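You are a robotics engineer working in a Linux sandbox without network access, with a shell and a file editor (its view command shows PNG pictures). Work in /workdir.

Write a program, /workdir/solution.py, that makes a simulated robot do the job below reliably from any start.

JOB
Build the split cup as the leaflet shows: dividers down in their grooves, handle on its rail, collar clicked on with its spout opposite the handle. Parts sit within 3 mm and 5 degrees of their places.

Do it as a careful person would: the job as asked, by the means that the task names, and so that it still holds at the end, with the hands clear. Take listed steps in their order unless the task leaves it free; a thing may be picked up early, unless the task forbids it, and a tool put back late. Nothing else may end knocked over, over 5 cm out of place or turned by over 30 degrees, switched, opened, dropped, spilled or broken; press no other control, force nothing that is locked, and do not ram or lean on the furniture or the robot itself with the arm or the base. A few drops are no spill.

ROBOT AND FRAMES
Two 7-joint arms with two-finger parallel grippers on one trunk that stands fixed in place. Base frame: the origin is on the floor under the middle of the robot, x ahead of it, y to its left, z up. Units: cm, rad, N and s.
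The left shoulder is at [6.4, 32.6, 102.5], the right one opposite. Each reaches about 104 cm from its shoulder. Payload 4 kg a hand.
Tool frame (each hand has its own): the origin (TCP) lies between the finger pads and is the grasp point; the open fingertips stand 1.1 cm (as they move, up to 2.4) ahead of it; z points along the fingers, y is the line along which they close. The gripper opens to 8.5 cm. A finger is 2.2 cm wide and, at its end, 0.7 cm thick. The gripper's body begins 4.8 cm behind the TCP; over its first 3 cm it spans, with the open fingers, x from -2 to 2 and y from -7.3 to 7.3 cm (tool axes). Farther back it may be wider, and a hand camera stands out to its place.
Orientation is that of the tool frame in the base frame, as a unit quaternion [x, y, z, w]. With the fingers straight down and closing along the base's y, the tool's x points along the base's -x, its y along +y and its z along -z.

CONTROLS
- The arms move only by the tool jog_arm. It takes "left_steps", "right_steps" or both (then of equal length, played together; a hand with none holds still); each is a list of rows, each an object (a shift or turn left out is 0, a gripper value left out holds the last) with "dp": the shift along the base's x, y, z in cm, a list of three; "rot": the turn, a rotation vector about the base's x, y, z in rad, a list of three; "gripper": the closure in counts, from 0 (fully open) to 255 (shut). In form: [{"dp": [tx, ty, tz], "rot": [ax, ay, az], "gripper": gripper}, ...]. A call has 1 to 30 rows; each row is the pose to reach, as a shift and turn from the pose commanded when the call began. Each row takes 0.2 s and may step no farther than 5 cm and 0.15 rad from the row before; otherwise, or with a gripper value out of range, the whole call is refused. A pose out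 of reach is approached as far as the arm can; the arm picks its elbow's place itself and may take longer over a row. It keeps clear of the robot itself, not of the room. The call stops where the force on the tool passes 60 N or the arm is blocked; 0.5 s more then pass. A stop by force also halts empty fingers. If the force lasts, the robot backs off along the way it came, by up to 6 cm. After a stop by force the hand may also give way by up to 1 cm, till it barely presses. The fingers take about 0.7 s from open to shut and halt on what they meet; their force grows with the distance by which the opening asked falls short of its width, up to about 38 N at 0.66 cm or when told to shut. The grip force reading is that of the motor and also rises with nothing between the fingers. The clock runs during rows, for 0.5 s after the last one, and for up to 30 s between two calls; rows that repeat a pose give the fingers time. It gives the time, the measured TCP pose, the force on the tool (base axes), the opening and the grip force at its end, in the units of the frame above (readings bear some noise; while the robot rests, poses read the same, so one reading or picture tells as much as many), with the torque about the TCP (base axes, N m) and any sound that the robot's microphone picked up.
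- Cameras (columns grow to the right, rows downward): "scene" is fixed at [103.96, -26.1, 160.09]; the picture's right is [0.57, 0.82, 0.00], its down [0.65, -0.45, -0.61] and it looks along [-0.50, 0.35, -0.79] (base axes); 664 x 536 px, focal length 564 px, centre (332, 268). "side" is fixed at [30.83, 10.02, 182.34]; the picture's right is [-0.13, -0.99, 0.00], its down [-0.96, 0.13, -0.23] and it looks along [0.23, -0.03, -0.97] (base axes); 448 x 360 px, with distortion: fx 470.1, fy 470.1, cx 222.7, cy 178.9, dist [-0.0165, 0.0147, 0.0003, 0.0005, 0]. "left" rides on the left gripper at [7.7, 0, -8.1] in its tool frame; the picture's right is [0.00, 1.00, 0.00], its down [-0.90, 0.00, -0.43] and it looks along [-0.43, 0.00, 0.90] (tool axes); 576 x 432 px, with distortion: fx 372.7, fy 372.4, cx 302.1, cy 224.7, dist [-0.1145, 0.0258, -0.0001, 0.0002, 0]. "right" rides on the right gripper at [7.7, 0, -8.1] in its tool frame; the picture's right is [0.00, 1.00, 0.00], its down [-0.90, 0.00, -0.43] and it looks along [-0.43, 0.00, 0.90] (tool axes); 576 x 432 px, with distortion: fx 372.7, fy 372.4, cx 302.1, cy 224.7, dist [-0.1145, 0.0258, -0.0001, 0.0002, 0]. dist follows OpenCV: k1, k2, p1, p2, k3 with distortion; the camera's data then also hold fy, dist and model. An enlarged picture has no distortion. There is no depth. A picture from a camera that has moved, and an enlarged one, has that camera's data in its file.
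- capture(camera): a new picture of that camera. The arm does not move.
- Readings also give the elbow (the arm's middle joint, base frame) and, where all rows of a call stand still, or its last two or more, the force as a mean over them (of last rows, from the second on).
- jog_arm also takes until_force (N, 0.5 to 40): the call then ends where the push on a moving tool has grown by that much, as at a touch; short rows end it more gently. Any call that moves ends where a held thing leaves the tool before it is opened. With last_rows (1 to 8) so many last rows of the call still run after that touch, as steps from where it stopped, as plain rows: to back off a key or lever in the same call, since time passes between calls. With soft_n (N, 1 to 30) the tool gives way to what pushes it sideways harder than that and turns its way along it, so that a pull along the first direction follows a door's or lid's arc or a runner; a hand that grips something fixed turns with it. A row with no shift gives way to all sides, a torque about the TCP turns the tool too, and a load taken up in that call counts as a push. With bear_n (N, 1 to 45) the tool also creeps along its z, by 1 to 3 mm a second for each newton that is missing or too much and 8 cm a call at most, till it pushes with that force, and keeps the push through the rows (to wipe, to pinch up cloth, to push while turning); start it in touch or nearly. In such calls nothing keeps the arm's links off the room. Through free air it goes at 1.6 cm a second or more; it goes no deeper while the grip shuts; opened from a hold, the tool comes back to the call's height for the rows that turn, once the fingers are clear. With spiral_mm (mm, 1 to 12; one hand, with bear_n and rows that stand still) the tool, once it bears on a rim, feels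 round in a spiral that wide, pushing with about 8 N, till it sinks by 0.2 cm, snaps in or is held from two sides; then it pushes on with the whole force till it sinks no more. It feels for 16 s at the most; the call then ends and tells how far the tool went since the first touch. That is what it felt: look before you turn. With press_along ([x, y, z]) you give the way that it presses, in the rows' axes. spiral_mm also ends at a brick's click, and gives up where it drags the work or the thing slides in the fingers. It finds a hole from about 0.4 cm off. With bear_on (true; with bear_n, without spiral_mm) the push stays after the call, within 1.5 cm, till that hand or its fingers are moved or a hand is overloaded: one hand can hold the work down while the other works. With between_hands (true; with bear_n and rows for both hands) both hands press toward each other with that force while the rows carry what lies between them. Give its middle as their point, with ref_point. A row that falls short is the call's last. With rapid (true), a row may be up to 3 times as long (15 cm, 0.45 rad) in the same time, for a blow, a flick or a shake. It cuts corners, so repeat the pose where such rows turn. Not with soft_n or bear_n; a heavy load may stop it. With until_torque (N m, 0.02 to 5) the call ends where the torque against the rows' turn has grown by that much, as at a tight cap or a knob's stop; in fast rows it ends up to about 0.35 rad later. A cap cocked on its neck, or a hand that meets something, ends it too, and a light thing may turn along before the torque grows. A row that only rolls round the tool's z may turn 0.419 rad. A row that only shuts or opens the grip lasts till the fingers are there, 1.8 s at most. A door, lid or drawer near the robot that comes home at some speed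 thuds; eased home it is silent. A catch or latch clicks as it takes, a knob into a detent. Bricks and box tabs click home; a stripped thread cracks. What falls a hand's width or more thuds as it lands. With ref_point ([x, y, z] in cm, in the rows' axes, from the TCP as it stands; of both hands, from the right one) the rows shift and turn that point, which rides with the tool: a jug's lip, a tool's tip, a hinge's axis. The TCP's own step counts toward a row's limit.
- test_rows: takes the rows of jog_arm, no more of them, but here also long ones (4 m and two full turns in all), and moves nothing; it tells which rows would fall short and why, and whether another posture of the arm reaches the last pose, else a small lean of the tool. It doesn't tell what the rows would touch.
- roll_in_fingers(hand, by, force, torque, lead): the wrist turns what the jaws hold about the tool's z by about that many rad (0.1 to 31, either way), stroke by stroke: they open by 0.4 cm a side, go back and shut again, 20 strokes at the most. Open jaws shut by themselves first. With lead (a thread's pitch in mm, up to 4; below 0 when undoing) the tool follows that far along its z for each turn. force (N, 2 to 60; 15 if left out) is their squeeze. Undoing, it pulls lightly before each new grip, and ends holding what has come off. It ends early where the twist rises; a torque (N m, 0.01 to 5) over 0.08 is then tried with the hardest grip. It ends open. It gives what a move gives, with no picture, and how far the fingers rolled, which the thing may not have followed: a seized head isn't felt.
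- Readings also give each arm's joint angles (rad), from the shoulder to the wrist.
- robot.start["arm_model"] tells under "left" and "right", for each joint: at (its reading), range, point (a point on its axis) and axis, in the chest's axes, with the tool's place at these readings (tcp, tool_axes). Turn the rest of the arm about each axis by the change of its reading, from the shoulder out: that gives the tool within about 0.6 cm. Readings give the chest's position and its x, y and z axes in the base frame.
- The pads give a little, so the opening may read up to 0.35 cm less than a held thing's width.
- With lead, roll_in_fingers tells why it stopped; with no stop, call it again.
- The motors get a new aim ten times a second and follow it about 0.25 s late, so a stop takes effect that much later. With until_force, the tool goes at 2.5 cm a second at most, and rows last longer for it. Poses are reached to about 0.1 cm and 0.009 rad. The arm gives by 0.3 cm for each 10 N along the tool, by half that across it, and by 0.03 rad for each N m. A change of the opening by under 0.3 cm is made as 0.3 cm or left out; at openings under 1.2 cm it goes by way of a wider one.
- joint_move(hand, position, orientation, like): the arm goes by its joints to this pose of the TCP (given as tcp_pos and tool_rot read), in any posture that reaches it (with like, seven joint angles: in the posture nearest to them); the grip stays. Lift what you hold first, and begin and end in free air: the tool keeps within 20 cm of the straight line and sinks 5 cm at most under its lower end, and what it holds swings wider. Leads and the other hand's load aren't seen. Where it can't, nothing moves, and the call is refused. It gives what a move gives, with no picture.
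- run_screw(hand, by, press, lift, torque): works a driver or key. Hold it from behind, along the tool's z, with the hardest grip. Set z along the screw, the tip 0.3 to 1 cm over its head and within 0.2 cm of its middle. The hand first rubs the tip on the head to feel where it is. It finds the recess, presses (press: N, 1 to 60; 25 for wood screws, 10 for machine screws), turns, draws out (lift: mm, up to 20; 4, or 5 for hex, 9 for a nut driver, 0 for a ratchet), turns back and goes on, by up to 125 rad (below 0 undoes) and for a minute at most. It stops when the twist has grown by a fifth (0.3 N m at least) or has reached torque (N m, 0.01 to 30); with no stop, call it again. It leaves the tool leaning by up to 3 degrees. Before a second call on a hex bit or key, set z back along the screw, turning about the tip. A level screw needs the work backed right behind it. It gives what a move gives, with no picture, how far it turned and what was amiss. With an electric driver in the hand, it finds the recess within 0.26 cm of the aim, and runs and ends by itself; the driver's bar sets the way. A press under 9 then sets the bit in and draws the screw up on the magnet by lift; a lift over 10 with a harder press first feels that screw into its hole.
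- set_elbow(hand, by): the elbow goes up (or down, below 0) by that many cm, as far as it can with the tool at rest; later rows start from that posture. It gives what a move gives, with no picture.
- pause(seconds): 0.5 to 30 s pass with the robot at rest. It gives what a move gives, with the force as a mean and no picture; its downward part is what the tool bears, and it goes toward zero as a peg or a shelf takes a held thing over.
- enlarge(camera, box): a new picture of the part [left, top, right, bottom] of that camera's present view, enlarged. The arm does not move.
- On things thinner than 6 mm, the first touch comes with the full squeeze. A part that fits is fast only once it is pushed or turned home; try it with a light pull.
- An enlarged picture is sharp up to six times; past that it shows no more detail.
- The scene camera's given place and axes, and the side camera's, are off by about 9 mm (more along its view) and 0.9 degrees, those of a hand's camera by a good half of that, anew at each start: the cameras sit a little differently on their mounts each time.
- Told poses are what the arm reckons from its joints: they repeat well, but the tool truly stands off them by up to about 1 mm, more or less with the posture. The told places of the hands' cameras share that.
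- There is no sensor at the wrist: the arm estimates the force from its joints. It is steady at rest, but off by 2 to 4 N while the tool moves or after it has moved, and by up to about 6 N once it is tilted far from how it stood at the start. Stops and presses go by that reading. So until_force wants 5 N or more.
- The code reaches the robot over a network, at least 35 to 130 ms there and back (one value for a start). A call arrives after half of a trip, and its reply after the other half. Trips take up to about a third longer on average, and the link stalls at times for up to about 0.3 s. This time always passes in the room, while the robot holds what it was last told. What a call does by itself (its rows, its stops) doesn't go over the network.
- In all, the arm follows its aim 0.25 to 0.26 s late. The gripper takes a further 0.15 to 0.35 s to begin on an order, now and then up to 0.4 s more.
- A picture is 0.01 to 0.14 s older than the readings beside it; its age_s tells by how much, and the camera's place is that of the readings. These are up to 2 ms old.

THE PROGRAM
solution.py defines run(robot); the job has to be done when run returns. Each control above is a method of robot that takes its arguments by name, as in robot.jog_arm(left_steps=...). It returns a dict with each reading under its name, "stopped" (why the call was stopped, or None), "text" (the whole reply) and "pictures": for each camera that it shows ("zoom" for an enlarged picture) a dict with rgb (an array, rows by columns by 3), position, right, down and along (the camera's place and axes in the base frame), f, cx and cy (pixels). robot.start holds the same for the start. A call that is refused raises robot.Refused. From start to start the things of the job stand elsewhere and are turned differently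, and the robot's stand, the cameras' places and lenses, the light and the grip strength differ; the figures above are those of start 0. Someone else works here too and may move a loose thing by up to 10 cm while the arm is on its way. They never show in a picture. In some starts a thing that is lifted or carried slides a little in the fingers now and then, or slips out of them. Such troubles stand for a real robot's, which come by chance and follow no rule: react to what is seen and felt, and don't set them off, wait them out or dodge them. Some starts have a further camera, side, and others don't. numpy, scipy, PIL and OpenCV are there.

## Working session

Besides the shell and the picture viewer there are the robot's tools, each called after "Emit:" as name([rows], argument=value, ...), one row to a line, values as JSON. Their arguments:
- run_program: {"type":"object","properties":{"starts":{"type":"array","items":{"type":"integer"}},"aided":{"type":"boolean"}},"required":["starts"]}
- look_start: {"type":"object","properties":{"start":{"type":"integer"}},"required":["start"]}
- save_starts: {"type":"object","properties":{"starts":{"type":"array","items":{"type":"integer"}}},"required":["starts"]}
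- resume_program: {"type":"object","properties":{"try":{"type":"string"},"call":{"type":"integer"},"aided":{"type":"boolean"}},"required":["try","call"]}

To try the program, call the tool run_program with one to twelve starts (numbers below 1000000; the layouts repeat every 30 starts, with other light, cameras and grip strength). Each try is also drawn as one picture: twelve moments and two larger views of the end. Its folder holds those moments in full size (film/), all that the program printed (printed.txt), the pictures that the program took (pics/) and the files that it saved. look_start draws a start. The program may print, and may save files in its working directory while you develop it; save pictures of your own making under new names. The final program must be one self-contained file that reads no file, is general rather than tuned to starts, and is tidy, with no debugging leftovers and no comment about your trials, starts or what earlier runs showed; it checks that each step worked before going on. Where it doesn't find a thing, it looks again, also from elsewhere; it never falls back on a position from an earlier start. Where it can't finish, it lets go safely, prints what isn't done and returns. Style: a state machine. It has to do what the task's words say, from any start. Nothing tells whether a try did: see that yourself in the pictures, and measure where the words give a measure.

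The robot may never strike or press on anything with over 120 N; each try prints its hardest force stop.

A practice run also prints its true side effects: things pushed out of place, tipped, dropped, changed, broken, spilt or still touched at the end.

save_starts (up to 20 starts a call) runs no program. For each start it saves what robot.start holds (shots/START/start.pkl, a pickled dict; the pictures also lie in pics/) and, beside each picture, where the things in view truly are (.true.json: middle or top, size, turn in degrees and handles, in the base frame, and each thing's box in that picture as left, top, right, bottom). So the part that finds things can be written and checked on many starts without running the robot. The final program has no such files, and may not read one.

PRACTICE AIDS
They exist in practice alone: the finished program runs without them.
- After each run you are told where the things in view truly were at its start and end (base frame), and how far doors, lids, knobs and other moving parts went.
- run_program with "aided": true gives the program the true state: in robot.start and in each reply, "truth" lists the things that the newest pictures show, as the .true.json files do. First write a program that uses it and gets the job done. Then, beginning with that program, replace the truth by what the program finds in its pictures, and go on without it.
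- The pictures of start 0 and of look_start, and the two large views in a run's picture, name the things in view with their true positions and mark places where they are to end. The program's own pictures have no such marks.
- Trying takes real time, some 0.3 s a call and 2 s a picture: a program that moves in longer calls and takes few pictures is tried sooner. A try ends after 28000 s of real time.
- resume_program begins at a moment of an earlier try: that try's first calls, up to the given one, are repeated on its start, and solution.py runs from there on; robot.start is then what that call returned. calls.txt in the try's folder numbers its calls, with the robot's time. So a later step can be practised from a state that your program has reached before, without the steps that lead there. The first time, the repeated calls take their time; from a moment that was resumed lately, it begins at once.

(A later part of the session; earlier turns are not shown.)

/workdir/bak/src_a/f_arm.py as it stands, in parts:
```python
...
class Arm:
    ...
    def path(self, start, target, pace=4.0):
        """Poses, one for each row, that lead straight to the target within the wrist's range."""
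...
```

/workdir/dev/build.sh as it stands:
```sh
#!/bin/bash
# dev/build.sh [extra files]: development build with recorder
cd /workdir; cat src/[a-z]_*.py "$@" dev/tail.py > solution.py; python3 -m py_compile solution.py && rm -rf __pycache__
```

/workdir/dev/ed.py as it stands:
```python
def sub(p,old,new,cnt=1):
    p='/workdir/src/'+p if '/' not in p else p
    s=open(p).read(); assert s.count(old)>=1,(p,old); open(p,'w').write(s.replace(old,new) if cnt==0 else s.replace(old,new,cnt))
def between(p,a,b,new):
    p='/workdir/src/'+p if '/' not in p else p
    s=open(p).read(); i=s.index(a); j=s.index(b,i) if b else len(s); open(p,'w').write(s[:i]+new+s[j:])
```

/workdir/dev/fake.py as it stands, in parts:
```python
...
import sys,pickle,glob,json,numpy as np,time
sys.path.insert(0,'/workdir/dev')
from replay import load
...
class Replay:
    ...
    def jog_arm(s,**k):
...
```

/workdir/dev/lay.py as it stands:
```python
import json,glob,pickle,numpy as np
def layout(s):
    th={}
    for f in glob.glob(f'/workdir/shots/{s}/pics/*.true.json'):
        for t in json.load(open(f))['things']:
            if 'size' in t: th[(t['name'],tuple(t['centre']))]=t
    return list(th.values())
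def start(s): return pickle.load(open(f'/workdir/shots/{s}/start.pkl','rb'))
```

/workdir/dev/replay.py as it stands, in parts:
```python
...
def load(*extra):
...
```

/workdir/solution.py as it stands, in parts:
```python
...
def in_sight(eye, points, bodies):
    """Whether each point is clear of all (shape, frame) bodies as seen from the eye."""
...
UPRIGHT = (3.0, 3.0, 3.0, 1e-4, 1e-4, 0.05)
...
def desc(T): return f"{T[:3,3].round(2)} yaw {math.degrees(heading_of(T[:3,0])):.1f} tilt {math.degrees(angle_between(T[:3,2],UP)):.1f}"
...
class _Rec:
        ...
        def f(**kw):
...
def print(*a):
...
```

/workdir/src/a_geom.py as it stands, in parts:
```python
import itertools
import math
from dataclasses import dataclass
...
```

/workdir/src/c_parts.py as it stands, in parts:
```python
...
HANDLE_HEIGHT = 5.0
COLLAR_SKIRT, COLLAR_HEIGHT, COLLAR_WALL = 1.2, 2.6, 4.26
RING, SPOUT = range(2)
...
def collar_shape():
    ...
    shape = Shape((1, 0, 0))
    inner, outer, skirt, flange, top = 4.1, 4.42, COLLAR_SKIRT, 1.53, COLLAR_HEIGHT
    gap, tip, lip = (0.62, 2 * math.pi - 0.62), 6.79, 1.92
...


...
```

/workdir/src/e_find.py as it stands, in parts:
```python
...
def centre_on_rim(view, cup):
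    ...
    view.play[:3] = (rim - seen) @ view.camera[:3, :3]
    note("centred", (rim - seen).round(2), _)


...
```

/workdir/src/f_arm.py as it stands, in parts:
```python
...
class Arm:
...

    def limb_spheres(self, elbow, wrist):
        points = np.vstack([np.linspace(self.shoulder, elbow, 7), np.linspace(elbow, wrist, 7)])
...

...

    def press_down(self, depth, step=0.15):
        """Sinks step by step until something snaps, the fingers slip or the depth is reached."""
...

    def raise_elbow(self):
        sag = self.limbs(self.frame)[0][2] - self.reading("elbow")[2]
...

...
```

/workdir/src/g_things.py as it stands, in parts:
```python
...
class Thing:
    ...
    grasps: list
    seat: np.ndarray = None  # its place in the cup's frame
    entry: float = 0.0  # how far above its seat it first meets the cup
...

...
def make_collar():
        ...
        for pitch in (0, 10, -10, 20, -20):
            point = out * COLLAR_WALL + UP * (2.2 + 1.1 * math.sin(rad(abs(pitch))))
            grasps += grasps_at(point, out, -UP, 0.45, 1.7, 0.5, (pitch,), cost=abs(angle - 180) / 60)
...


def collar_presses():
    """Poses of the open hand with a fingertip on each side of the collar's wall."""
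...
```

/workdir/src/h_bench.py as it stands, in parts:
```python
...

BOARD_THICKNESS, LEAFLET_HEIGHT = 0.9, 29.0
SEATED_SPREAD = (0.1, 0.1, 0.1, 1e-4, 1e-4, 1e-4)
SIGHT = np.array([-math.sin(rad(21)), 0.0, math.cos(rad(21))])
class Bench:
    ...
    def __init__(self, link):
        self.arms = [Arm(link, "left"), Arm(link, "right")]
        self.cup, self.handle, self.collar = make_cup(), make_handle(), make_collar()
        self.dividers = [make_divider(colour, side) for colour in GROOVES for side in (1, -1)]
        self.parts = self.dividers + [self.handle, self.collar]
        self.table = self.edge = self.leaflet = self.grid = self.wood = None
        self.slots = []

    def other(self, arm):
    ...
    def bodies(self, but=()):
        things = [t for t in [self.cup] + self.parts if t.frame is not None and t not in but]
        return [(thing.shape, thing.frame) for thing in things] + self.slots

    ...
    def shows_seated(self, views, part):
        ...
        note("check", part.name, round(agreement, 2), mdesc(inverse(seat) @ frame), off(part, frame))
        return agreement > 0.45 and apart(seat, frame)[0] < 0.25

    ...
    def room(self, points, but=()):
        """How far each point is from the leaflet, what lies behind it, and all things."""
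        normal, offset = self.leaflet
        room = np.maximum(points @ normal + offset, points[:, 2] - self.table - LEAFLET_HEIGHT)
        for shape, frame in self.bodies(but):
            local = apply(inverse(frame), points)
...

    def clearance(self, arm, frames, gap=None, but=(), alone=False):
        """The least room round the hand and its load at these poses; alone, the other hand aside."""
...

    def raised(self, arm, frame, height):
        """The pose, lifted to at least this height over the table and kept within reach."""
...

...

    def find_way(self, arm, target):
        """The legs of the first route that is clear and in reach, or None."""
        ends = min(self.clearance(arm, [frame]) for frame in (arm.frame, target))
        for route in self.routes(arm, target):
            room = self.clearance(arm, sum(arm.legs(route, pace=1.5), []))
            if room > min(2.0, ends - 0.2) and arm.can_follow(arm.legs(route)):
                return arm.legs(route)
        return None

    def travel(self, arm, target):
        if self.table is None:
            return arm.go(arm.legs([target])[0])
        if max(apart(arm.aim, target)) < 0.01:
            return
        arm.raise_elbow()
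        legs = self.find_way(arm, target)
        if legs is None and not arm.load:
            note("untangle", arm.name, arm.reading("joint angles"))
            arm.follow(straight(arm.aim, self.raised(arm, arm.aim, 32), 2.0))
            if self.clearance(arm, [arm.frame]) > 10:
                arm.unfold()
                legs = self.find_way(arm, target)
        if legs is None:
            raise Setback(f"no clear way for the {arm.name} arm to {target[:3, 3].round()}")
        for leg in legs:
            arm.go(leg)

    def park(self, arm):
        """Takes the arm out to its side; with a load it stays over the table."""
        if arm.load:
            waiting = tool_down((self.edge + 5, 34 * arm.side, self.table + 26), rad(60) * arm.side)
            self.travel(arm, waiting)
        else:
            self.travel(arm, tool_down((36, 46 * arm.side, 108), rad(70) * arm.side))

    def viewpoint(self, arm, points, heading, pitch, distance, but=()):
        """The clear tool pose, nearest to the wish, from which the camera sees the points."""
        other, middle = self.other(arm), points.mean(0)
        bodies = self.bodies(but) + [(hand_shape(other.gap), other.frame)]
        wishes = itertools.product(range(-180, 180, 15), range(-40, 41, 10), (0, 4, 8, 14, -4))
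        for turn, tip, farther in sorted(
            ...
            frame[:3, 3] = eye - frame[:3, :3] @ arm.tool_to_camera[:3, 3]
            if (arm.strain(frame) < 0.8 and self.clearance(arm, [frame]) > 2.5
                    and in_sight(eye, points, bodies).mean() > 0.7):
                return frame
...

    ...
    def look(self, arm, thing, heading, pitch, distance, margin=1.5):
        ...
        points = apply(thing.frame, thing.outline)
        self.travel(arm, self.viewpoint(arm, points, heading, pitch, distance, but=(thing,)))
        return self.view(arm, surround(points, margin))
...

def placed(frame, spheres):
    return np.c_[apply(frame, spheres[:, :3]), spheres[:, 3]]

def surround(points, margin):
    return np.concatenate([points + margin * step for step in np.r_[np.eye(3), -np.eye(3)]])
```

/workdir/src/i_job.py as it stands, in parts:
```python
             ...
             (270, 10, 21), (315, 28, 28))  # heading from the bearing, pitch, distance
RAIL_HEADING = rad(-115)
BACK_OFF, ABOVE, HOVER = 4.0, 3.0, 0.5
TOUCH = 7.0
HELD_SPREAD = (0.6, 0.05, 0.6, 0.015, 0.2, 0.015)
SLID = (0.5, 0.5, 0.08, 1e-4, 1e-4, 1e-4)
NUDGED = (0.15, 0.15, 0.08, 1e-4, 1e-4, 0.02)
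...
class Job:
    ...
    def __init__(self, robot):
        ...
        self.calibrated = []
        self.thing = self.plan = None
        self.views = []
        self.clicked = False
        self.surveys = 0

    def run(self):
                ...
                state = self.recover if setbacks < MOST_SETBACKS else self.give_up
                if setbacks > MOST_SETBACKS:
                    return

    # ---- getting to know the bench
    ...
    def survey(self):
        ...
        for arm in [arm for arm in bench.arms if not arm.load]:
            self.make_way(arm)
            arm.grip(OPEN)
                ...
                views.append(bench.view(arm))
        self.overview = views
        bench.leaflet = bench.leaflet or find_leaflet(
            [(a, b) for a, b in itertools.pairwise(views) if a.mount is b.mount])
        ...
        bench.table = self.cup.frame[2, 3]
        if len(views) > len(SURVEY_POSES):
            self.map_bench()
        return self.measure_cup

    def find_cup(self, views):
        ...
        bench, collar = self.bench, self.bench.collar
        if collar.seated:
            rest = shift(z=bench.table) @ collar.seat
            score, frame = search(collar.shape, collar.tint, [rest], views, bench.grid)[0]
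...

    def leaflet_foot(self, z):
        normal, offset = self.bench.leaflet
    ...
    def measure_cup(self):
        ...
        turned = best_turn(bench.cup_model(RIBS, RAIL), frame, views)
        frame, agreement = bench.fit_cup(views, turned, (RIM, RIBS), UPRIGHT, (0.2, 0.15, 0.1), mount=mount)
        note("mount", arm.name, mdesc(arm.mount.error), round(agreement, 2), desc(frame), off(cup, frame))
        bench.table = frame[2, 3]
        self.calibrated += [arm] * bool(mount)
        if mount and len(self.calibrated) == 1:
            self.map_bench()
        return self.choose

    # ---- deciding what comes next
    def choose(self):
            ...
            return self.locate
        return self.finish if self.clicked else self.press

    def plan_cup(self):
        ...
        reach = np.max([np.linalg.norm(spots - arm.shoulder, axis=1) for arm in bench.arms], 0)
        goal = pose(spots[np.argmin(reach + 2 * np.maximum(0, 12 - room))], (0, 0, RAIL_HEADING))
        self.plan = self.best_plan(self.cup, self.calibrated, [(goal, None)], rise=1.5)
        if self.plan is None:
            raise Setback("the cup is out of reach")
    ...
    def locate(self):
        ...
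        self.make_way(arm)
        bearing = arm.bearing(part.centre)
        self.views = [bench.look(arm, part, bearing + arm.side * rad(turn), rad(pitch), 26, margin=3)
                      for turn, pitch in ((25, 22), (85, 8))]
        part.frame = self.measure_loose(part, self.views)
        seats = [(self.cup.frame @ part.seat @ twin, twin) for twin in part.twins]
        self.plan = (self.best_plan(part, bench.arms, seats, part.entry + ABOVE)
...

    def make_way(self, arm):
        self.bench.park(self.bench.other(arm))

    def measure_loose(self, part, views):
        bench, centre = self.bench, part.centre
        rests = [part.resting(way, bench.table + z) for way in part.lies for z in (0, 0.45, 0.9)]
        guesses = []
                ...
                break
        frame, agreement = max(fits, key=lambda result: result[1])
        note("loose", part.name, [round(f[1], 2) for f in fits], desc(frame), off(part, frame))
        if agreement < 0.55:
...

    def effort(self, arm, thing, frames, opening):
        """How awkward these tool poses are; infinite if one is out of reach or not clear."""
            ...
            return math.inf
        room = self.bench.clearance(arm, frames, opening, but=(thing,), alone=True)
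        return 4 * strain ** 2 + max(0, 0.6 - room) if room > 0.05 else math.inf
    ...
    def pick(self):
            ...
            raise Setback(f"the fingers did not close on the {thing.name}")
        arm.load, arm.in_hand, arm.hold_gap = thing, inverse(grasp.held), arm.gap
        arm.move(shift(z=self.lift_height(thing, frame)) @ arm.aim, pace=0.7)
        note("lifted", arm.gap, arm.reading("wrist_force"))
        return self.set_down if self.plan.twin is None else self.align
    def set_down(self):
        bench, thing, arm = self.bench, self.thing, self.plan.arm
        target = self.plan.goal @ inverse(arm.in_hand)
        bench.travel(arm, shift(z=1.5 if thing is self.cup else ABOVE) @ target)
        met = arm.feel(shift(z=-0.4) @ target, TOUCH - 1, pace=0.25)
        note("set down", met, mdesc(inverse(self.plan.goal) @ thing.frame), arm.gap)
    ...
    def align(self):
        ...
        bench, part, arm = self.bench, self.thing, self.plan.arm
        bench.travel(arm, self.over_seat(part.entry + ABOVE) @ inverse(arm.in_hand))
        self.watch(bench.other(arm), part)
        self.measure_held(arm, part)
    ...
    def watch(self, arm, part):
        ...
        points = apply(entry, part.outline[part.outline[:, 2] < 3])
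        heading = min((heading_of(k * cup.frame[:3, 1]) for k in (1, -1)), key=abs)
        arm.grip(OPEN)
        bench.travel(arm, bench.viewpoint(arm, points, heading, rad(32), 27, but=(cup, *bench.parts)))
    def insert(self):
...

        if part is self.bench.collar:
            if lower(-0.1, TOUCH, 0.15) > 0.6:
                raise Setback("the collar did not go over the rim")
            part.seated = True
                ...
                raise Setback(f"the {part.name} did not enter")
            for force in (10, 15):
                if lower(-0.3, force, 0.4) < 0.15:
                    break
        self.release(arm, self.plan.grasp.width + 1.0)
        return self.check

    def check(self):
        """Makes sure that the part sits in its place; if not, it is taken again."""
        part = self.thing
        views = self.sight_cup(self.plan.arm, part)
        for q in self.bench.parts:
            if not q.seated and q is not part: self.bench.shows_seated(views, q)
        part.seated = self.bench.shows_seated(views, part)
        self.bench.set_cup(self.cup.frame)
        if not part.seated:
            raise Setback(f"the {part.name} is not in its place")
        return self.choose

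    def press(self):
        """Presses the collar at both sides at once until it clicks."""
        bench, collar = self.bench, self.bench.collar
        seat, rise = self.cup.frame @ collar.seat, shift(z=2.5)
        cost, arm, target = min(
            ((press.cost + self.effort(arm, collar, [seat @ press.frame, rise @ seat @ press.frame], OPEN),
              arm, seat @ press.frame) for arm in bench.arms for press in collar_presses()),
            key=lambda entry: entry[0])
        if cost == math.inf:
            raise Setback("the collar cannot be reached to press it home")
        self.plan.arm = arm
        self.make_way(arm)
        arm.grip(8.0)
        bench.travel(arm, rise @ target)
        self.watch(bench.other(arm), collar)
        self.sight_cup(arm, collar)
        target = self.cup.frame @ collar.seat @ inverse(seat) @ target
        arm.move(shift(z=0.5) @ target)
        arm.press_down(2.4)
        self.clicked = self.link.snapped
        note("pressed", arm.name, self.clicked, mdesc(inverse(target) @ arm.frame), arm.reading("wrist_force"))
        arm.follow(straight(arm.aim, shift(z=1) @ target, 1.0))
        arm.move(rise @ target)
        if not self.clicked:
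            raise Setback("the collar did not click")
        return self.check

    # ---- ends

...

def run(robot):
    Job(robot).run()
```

```bash
cd /workdir && cat > /tmp/e2.py <<'EOF'
import sys; sys.path.insert(0,'/workdir/dev')
from ed import *
sub('a_geom.py','import itertools\n','import contextlib\nimport itertools\n')
sub('e_find.py','''    note("centred", (rim - seen).round(2), _)\n''','')
between('f_arm.py','    def press_down(','    def raise_elbow','')
between('g_things.py','def collar_presses','','''def collar_presses(angle):
    """Poses of the shut hand, leaning outward, with its tips on the collar's wall at this angle."""
    touch = toward(angle) * COLLAR_OUTER + UP * COLLAR_HEIGHT
    return [(tool_down(touch, angle + math.pi, rad(lean)) @ spin(z=rad(twist)) @ shift(z=-fingertip(SHUT)),
             ((lean - 18) / 10) ** 2 + (twist / 40) ** 2)
            for lean in (13, 18, 24) for twist in (0, 20, -20, 40, -40)]
''')
sub('c_parts.py','COLLAR_SKIRT, COLLAR_HEIGHT, COLLAR_WALL = 1.2, 2.6, 4.26','COLLAR_INNER, COLLAR_OUTER, COLLAR_SKIRT, COLLAR_HEIGHT = 4.1, 4.42, 1.2, 2.6')
sub('c_parts.py','inner, outer, skirt, flange, top = 4.1, 4.42, COLLAR_SKIRT','inner, outer, skirt, flange, top = COLLAR_INNER, COLLAR_OUTER, COLLAR_SKIRT')
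sub('g_things.py','point = out * COLLAR_WALL + UP','point = out * (COLLAR_INNER + COLLAR_OUTER) / 2 + UP')

sub('h_bench.py','BOARD_THICKNESS, LEAFLET_HEIGHT = 0.9, 29.0','BOARD_THICKNESS, LEAFLET_HEIGHT = 0.9, 29.0\nLOWEST_TABLE, HIGHEST_TABLE = 68, 84')
sub('h_bench.py','''        self.arms = [Arm(link, "left"), Arm(link, "right")]
''','''        self.link = link
        self.arms = [Arm(link, "left"), Arm(link, "right")]
''')
sub('h_bench.py','''        self.table = self.edge = self.leaflet = self.grid = self.wood = None
        self.slots = []
''','''        self.table = HIGHEST_TABLE
        self.edge = self.leaflet = self.grid = self.wood = None
''')
sub('h_bench.py',' for thing in things] + self.slots',' for thing in things]')
sub('h_bench.py','agreement > 0.45 and','agreement > 0.5 and')
sub('h_bench.py','''        normal, offset = self.leaflet
        room = np.maximum(points @ normal + offset, points[:, 2] - self.table - LEAFLET_HEIGHT)
''','''        room = np.full(len(points), np.inf)
        if self.leaflet:
            normal, offset = self.leaflet
            room = np.maximum(points @ normal + offset, points[:, 2] - self.table - LEAFLET_HEIGHT)
''')
between('h_bench.py','    def clearance(','    def raised(','''    def clearance(self, arm, frames, gap=None, but=()):
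        """The least room between the hand and its load, at these poses, and all that stands here."""
        spheres = arm.hand_at(frames, gap)
        points = spheres[:, :3]
        room = np.minimum(self.room(points, (arm.load, *but)), points[:, 2] - self.floor(points))
        return (room - spheres[:, 3]).min()

    def separation(self, arm, frames):
        """The least room between the arms at these poses: at either hand, and from limb to limb."""
        other = self.other(arm)
        hand = arm.hand_at(frames)
        limbs = np.concatenate([arm.limb_spheres(*arm.limbs(frame)) for frame in frames])
        their_hand = other.hand_at([other.frame])
        their_limbs = other.limb_spheres(other.reading("elbow"), other.limbs(other.frame)[1])
        return (min(room_between(hand, their_hand), room_between(hand, their_limbs),
                    room_between(limbs, their_hand)), room_between(limbs, their_limbs))

''')
between('h_bench.py','    def find_way(','    def viewpoint(','''    def find_way(self, arm, target):
        """The legs of the first route that is clear and in reach, or None."""
        def margins(frames):
            return np.array([self.clearance(arm, frames), self.separation(arm, frames)[0]])

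        if max(apart(arm.aim, target)) < 0.01:
            return []
        needed = np.minimum(margins([arm.frame, target]) - 0.2, (2.0, 3.0))
        for route in self.routes(arm, target):
            if (margins(sum(arm.legs(route, pace=1.5), [])) > needed).all() and arm.can_follow(arm.legs(route)):
                return arm.legs(route)
        return None

    def travel(self, arm, target):
        arm.raise_elbow()
        legs = self.find_way(arm, target)
        if legs is None and not arm.load and self.is_parked(self.other(arm)):
            note("untangle", arm.name, arm.reading("joint angles"))
            self.lift_clear(arm, 32)
            if self.clearance(arm, [arm.frame]) > 10:
                arm.unfold()
                legs = self.find_way(arm, target)
        if legs is None:
            raise Setback(f"no clear way for the {arm.name} arm to {target[:3, 3].round()}")
        for leg in legs:
            arm.go(leg)

    def lift_clear(self, arm, height):
        """Takes the hand straight up out of the work, to this height over the table."""
        if arm.aim[2, 3] < self.table + height:
            arm.follow(straight(arm.aim, self.raised(arm, arm.aim, height), 1.5))

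    def lift_both(self, height):
        """Moves both hands up, or down, together. Returns whether they were stopped."""
        targets = [shift(z=height) @ arm.aim for arm in self.arms]
        left, right = (arm.rows([target]) for arm, target in zip(self.arms, targets))
        stopped = self.link.call("jog_arm", **left, **right, until_force=30)["stopped"]
        for arm, target in zip(self.arms, targets):
            arm.aim = arm.frame if stopped else target
        return bool(stopped)

    def parking(self, arm):
        """Where the arm waits, out at its side; with a load it stays over the table."""
        if arm.load:
            return tool_down((self.edge + 5, 34 * arm.side, self.table + 26), rad(60) * arm.side)
        return tool_down((36, 46 * arm.side, 108), rad(70) * arm.side)

    def is_parked(self, arm):
        return apart(arm.aim, self.parking(arm))[0] < 1

    def park(self, arm):
        if not self.is_parked(arm):
            self.lift_clear(arm, 24 if arm.load else 17)
            self.travel(arm, self.parking(arm))

    def make_way(self, arm):
        """Parks the other arm; if this one bars its way out, this one goes first."""
        other = self.other(arm)
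        if not self.is_parked(other) and self.find_way(other, self.parking(other)) is None:
            with contextlib.suppress(Setback):
                self.park(arm)
        self.park(other)

    def withdraw(self):
        """Parks both arms, the one that is deeper in the work last."""
        deeper = min(self.arms, key=lambda arm: self.clearance(arm, [arm.frame]))
        self.make_way(deeper)
        self.park(deeper)

''')
sub('h_bench.py','''            if (arm.strain(frame) < 0.8 and self.clearance(arm, [frame]) > 2.5
                    and in_sight(eye, points, bodies).mean() > 0.7):''','''            if (arm.strain(frame) < 0.8 and self.clearance(arm, [frame]) > 2.5
                    and min(self.separation(arm, [frame])) > 3.5 and in_sight(eye, points, bodies).mean() > 0.7):''')
sub('h_bench.py','''        self.travel(arm, self.viewpoint(arm, points, heading, pitch, distance, but=(thing,)))''','''        unit_ = [thing] + [part for part in self.parts if part.seated and thing is self.cup]
        self.travel(arm, self.viewpoint(arm, points, heading, pitch, distance, but=unit_))'''.replace('unit_','whole'))
between('h_bench.py','def placed(','def surround(','''def room_between(a, b):
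    """The least gap between two sets of spheres."""
    return (cdist(a[:, :3], b[:, :3]) - a[:, 3:] - b[:, 3]).min()


''')
sub('f_arm.py','''    def limb_spheres(''','''    def hand_at(self, frames, gap=None):
        """Spheres that cover the hand, and points on its load, at all these tool poses."""
        spheres = hand_spheres(self.gap if gap is None else gap)
        if self.load:
            outline = apply(self.in_hand, self.load.outline)
            spheres = np.vstack([spheres, np.c_[outline, np.zeros(len(outline))]])
        return np.concatenate([np.c_[apply(frame, spheres[:, :3]), spheres[:, 3]] for frame in frames])

    def limb_spheres(''')

J='i_job.py'
sub(J,'''RAIL_HEADING =''','''PART_VIEWS = ((28, 27), (60, 2), (125, 10), (-35, 15))  # heading from the part's face, pitch
RAIL_HEADING =''')
sub(J,'''TOUCH = 7.0
''','''TOUCH = 7.0
PRESS_STEP, PRESS_DEPTH = 0.2, 3.0
''')
sub(J,'''                if setbacks > MOST_SETBACKS:
                    return
''','')
sub(J,'self.make_way(arm)','bench.make_way(arm)',0)
between(J,'    def make_way(self, arm):','    def measure_loose','')
sub(J,'''        self.overview = views
        bench.leaflet''','''        bench.leaflet''')
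sub(J,'''        if len(views) > len(SURVEY_POSES):
            self.map_bench()
''','''        self.overview = views if len(views) > len(SURVEY_POSES) else []
        if self.overview:
            self.map_bench()
''')
between(J,'''        if collar.seated:
            rest''','''    def leaflet_foot''','''        if self.thing is collar and not any(arm.load for arm in bench.arms):
            score, frame = search(collar.shape, collar.tint, [shift(z=bench.table) @ collar.seat], views, bench.grid)[0]
            collar.seated = score > 0.5
            note("collar on cup", score, desc(frame), off(collar, frame))
            if collar.seated:
                return frame @ inverse(collar.seat)
        tables = [bench.table] if self.calibrated else range(LOWEST_TABLE, HIGHEST_TABLE + 1)
        score, rim = find_rim(views, Grid((35, -50), (self.leaflet_foot(HIGHEST_TABLE), 50), 0.2), np.add(tables, CUP_HEIGHT))
        note("rim", score, rim)
        if score < 0.2:
            raise Setback("the cup was not found")
        turn = 0 if self.cup.frame is None else heading_of(self.cup.frame[:3, 0])
        return pose(rim - UP * CUP_HEIGHT, (0, 0, turn))

''')
sub(J,'''        frame, agreement = bench.fit_cup(views, turned, (RIM, RIBS), UPRIGHT, (0.2, 0.15, 0.1), mount=mount)
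''','''        turned, _ = best_fit([bench.fit_cup(views, turned @ spin(z=turn), (RIM, RIBS), UPRIGHT, (0.15,))
                              for turn in (0, 0.05, -0.05)])
        frame, agreement = bench.fit_cup(views, turned, (RIM, RIBS), UPRIGHT, (0.15, 0.1), mount=mount)
''')
sub(J,'''        if mount and len(self.calibrated) == 1:
            self.map_bench()
        return self.choose
''','''        if self.overview:
            if self.thing in bench.parts:
                self.settle(self.thing, views)
            self.map_bench()
            self.overview = []
        return self.choose

    def settle(self, part, views):
        """Tells from the pictures whether the part sits in its place."""
        part.seated = self.bench.shows_seated(views, part)
        self.bench.set_cup(self.cup.frame)
''')
between(J,'''        bearing = arm.bearing(part.centre)
        self.views''','''        seats = [(self''','''        bearing, self.views = arm.bearing(part.centre), []
        face = wrap(2 * (heading_of(part.frame[:3, 1]) - bearing)) / 2
        for turn, pitch in PART_VIEWS:
            heading = bearing + np.clip(face, -0.4, 0.4) + arm.side * rad(turn)
            self.views = self.views[-1:] + [bench.look(arm, part, heading, rad(pitch), 26, margin=3)]
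            if len(self.views) == 2 and self.measure_loose(part):
                break
        else:
            raise Setback(f"the {part.name} is not where it was")
''')
sub(J,'''    def measure_loose(self, part, views):
        bench, centre = self.bench, part.centre
''','''    def measure_loose(self, part):
        """Fits the part to the latest close views. Returns whether they show it."""
        bench, views, centre = self.bench, self.views, part.centre
''')
between(J,'''        frame, agreement = max(fits, key=lambda result: result[1])
        note("loose"''','''    def effort(''','''        frame, agreement = best_fit(fits)
        note("loose", part.name, [round(f[1], 2) for f in fits], desc(frame), off(part, frame))
        if agreement > 0.6:
            part.frame = max((frame @ twin for twin in part.twins), key=lambda twin: twin[2, 2])
        return agreement > 0.6

''')
sub(J,'but=(thing,), alone=True)','but=(thing,))')
sub(J,'''        arm.load, arm.in_hand, arm.hold_gap = thing, inverse(grasp.held), arm.gap
''','''        arm.load, arm.in_hand, arm.hold_gap = thing, inverse(grasp.held), arm.gap
        self.taken_from = frame
''')
sub(J,'self.thing = self.plan = None','self.thing = self.plan = self.taken_from = None')
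sub(J,'''        bench, thing, arm = self.bench, self.thing, self.plan.arm
        target = self.plan.goal @ inverse(arm.in_hand)
''','''        bench, thing, arm = self.bench, self.thing, self.plan.arm
        target = self.plan.goal @ inverse(arm.in_hand)
        bench.make_way(arm)
''')
sub(J,'''        bench.travel(arm, self.over_seat(part.entry + ABOVE) @ inverse(arm.in_hand))
''','''        bench.make_way(arm)
        bench.travel(arm, self.over_seat(part.entry + ABOVE) @ inverse(arm.in_hand))
''')
sub(J,'''        heading = min((heading_of(k * cup.frame[:3, 1]) for k in (1, -1)), key=abs)
''','''        across = min((heading_of(k * cup.frame[:3, 1]) for k in (1, -1)), key=abs)
        heading = (across + arm.bearing(cup.centre)) / 2
''')
sub(J,'''            for force in (10, 15):
                if lower(-0.3, force, 0.4) < 0.15:
                    break
''','''            if all(lower(-0.3, force, 0.4) > 0.2 for force in (10, 15)):
                raise Setback(f"the {part.name} did not go all the way down")
''')
between(J,'    def check(self):','def run(robot)','''    def check(self):
        """Makes sure that the part sits in its place, and takes the watching arm away."""
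        part, arm = self.thing, self.plan.arm
        self.settle(part, self.sight_cup(arm, part))
        if not part.seated:
            raise Setback(f"the {part.name} is not seen in its place")
        self.bench.make_way(arm)
        return self.choose

    def plan_press(self):
        """A pose in the collar's frame for each hand, at opposite points of its wall."""
        bench, collar, plans = self.bench, self.bench.collar, []
        for angle in (45, 60, 90, 120, 135, 225, 240, 270, 300, 315):
            choices = []
            for arm, side in zip(bench.arms, (0, 180)):
                choices.append(min(
                    ((touch, cost + self.effort(
                        arm, collar, [shift(z=z) @ collar.frame @ touch for z in (0, ABOVE)], SHUT))
                     for touch, cost in collar_presses(rad(angle + side))), key=lambda choice: choice[1]))
            touches, costs = zip(*choices)
            leftward = apply(collar.frame, toward(rad(angle)))[1] - collar.frame[1, 3]
            plans.append((touches, sum(costs) + 10 * (1 - leftward)))
        touches, cost = min(plans, key=lambda plan: plan[1])
        note("press plan", [round(p[1], 1) for p in plans], [mdesc(t) for t in touches])
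        if cost == math.inf:
            raise Setback("the collar cannot be reached to press it home")
        return touches

    def press(self):
        """Presses the collar with both hands, at opposite sides, until it clicks."""
        bench, collar = self.bench, self.bench.collar
        touches = self.plan_press()
        bench.withdraw()
        for arm, touch in zip(bench.arms, touches):
            arm.grip(SHUT)
            bench.travel(arm, shift(z=ABOVE) @ collar.frame @ touch)
        self.sight_cup(self.plan.arm, collar)
        for arm, touch in zip(bench.arms, touches):
            arm.move(shift(z=HOVER) @ collar.frame @ touch, pace=1.0)
        self.link.snapped = False
        for _ in range(round(PRESS_DEPTH / PRESS_STEP)):
            stopped = bench.lift_both(-PRESS_STEP)
            note("   press", [(mdesc(inverse(collar.frame @ t) @ a.frame), a.gap, a.reading("wrist_force")) for a, t in zip(bench.arms, touches)])
            if stopped or self.link.snapped:
                break
        self.clicked = self.link.snapped
        for _ in range(3):
            bench.lift_both(min(4, (collar.frame @ touches[0])[2, 3] + ABOVE - bench.arms[0].aim[2, 3]))
        if not self.clicked:
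            raise Setback("the collar did not click")
        return self.check

    # ---- ends

    def let_go(self):
        """Lowers what a hand holds until it rests, and opens."""
        for arm in self.bench.arms:
            if arm.load:
                arm.feel(shift(z=self.bench.table - arm.aim[2, 3]) @ arm.aim, TOUCH, pace=0.25)
                self.release(arm, self.plan.grasp.opening)

    def recover(self):
        """Takes the hands out of the work, to look at everything again."""
        if self.thing is self.cup:
            self.let_go()
        self.bench.withdraw()
        return self.survey

    def finish(self):
        self.bench.withdraw()
        print("the split cup is built")

    def put_back(self):
        if any(arm.load for arm in self.bench.arms):
            self.plan.goal = self.taken_from
            self.set_down()

    def give_up(self):
        """Puts down what is in hand, takes the arms away and tells what is left to do."""
        for step in (self.bench.withdraw, self.put_back, self.let_go, self.bench.withdraw):
            with contextlib.suppress(Setback):
                step()
        undone = [f"{part.name} not in place" for part in self.bench.parts if not part.seated]
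        undone += ["collar not clicked on"] * (not self.clicked)
        print("not done:", ", ".join(undone) or "the arms are not parked")


''')
EOF
python3 /tmp/e2.py && dev/build.sh && cat dev/fake.py | head -60; python3 -m pyflakes solution.py 2>/dev/null | head
```

```text
"""Kinematic stand-in: perfect moves, survey pictures from a recorded run; stops at the first close-up."""
import sys,pickle,glob,json,numpy as np,time
sys.path.insert(0,'/workdir/dev')
from replay import load
from lay import start,layout
from PIL import Image
from scipy.spatial.transform import Rotation as Rot
class Refused(Exception): pass
class Stop(BaseException): pass
class Replay:
    Refused=Refused
    def __init__(s,run):
        s.start=start(int(run.split('start')[1])%30); s.r={k:v for k,v in s.start.items() if k not in('pictures','arm_model')}; s.r['text']=''
        s.pics=sorted(glob.glob(f'/workdir/runs/{run}/pics/*zoom.png'))[:6]
    def joint_move(s,hand,position,orientation,like):
        s.r={**s.r,hand+'_tcp_pos':position,hand+'_tool_rot':orientation,hand+'_joint angles':like,hand+'_elbow':[10,33*(1 if hand=='left' else -1),144]}; return s.r
    def jog_arm(s,**k):
        for h in('left','right'):
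            if h+'_steps' in k:
                row=k[h+'_steps'][-1]
                s.r={**s.r,h+'_tcp_pos':np.add(s.r[h+'_tcp_pos'],row.get('dp',0)),h+'_tool_rot':(Rot.from_rotvec(row.get('rot',[0,0,0]))*Rot.from_quat(s.r[h+'_tool_rot'])).as_quat()}
        return s.r
    def enlarge(s,camera,box):
        if not s.pics: raise Stop
        f=s.pics.pop(0); p=json.load(open(f[:-3]+'json')); p['rgb']=np.array(Image.open(f).convert('RGB')); return {'text':'','pictures':{'zoom':p}}
if __name__=='__main__':
    G=load()
    try: G['run'](Replay(sys.argv[1]))
    except Stop: print('stop')
```

```bash
cd /workdir && cat > /tmp/e3.py <<'EOF'
import sys; sys.path.insert(0,'/workdir/dev')
from ed import *
J='i_job.py'; H='h_bench.py'
sub(H,'''        needed = np.minimum(margins([arm.frame, target]) - 0.2, (2.0, 3.0))
''','''        needed = np.minimum(margins([arm.frame]) - 0.2, np.clip(margins([target]) - 0.2, (-0.2, 0.5), (2, 3)))
''')
sub(H,'LOWEST_TABLE, HIGHEST_TABLE = 68, 84','TABLE_HEIGHTS = range(68, 85)')
sub(H,'self.table = HIGHEST_TABLE','self.table = max(TABLE_HEIGHTS)')
between(J,'        tables = [bench.table]','        note("rim"','''        tables = np.array([bench.table] if self.calibrated else TABLE_HEIGHTS)
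        grid = Grid((35, -50), (self.leaflet_foot(tables.mean()), 50), 0.2)
        score, rim = find_rim(views, grid, tables + CUP_HEIGHT)
''')
sub(J,'''        self.clicked = False
''','')
sub(J,'self.finish if self.clicked else','self.finish if self.link.snapped else')
sub(J,'''        self.link.snapped = False
        for _ in range(round(PRESS''','''        for _ in range(round(PRESS''')
sub(J,'''        self.clicked = self.link.snapped
''','')
sub(J,'if not self.clicked:','if not self.link.snapped:')
sub(J,'(not self.clicked)','(not self.link.snapped)')
sub(J,'''        if part is self.bench.collar:
            if lower(''','''        if part is self.bench.collar:
            self.link.snapped = False
            if lower(''')
sub(J,'''        goal = pose(spots[np.argmin(reach + 2 * np.maximum(0, 12 - room))], (0, 0, RAIL_HEADING))
        self.plan = self.best_plan(self.cup, self.calibrated, [(goal, None)], rise=1.5)
''','''        self.cup.seat = pose(spots[np.argmin(reach + 2 * np.maximum(0, 12 - room))], (0, 0, RAIL_HEADING))
        self.plan = self.best_plan(self.cup, self.calibrated, [(self.cup.seat, None)], rise=1.5)
''')
sub(J,'''        self.calibrated += [arm] * bool(mount)
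''','''        self.calibrated += [arm] * bool(mount)
        if cup.seated and not any(part.seated for part in bench.parts):
            cup.seated = apart(frame, cup.seat)[0] < 3
''')
sub('g_things.py',"# its place in the cup's frame","# its place in the cup's frame; the cup's own is on the table")
EOF
python3 /tmp/e3.py && dev/build.sh && python3 dev/fake.py 024_start9 2>&1 | tail -20
```

```text
  File "/workdir/src/i_job.py", line 48, in run
    state = state()
  File "/workdir/src/i_job.py", line 67, in survey
    bench.make_way(arm)
    ~~~~~~~~~~~~~~^^^^^
  File "/workdir/src/h_bench.py", line 171, in make_way
    if not self.is_parked(other) and self.find_way(other, self.parking(other)) is None:
                                     ~~~~~~~~~~~~~^^^^^^^^^^^^^^^^^^^^^^^^^^^^
  File "/workdir/src/h_bench.py", line 122, in find_way
    if (margins(sum(arm.legs(route, pace=1.5), [])) > needed).all() and arm.can_follow(arm.legs(route)):
                                                                        ~~~~~~~~~~~~~~^^^^^^^^^^^^^^^^^
  File "/workdir/src/f_arm.py", line 127, in can_follow
    return "every row is in reach" in self.link.call("test_rows", **self.rows(poses[-30:]))["text"]
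                                      ~~~~~~~~~~~~~~^^^^^^^^^^^^^^^^^^^^^^^^^^^^^^^^^^^^^^^
  File "/workdir/src/f_arm.py", line 22, in call
    reply = getattr(self.robot, control)(**arguments)
  File "/workdir/dev/tail.py", line 19, in f
    try: r = getattr(s.r, name)(**kw)
             ~~~~~~~^^^^^^^^^^^
AttributeError: 'Replay' object has no attribute 'test_rows'
```

```bash
cd /workdir && python3 - <<'EOF'
s=open('dev/fake.py').read()
s=s.replace("    def jog_arm(s,**k):","    def test_rows(s,**k): return {'text':'every row is in reach'}\n    def set_elbow(s,**k): return s.r\n    def jog_arm(s,**k):")
open('dev/fake.py','w').write(s)
EOF
python3 dev/fake.py 024_start9 2>&1 | tail -20
```

```text
[18]    ! jog_arm ['']
[19]    ! jog_arm ['']
[21]    ! jog_arm ['']
[22]    ! enlarge ['']
[24]    ! jog_arm ['']
[25]    ! enlarge ['']
[27]    ! jog_arm ['']
[28]    ! enlarge ['']
[28] rim 0.3958670198917389 [64.2 -3.2 83.5]
[28] coarse teal divider 0.68 [57.83 12.   75.6 ] yaw -90.0 tilt 0.0 
[28] coarse teal divider 0.67 [66.83 23.5  75.6 ] yaw -90.0 tilt 0.0 
[28] coarse pink divider 0.67 [58.33 24.   75.6 ] yaw -90.0 tilt 0.0 
[28] coarse pink divider 0.66 [66.33 12.   75.6 ] yaw -90.0 tilt 0.0 
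[28] coarse handle 0.63 [ 58.84 -16.95  75.6 ] yaw -160.0 tilt 0.0 
[28] coarse collar 0.69 [ 62.   -33.04  75.56] yaw -100.0 tilt 0.0 
[28] table 75.0 edge 50.32986448755603 foot 72.92986448755603
[28] STATE measure_cup None t 0.0
[30]    ! jog_arm ['']
cpu 4
stop
```

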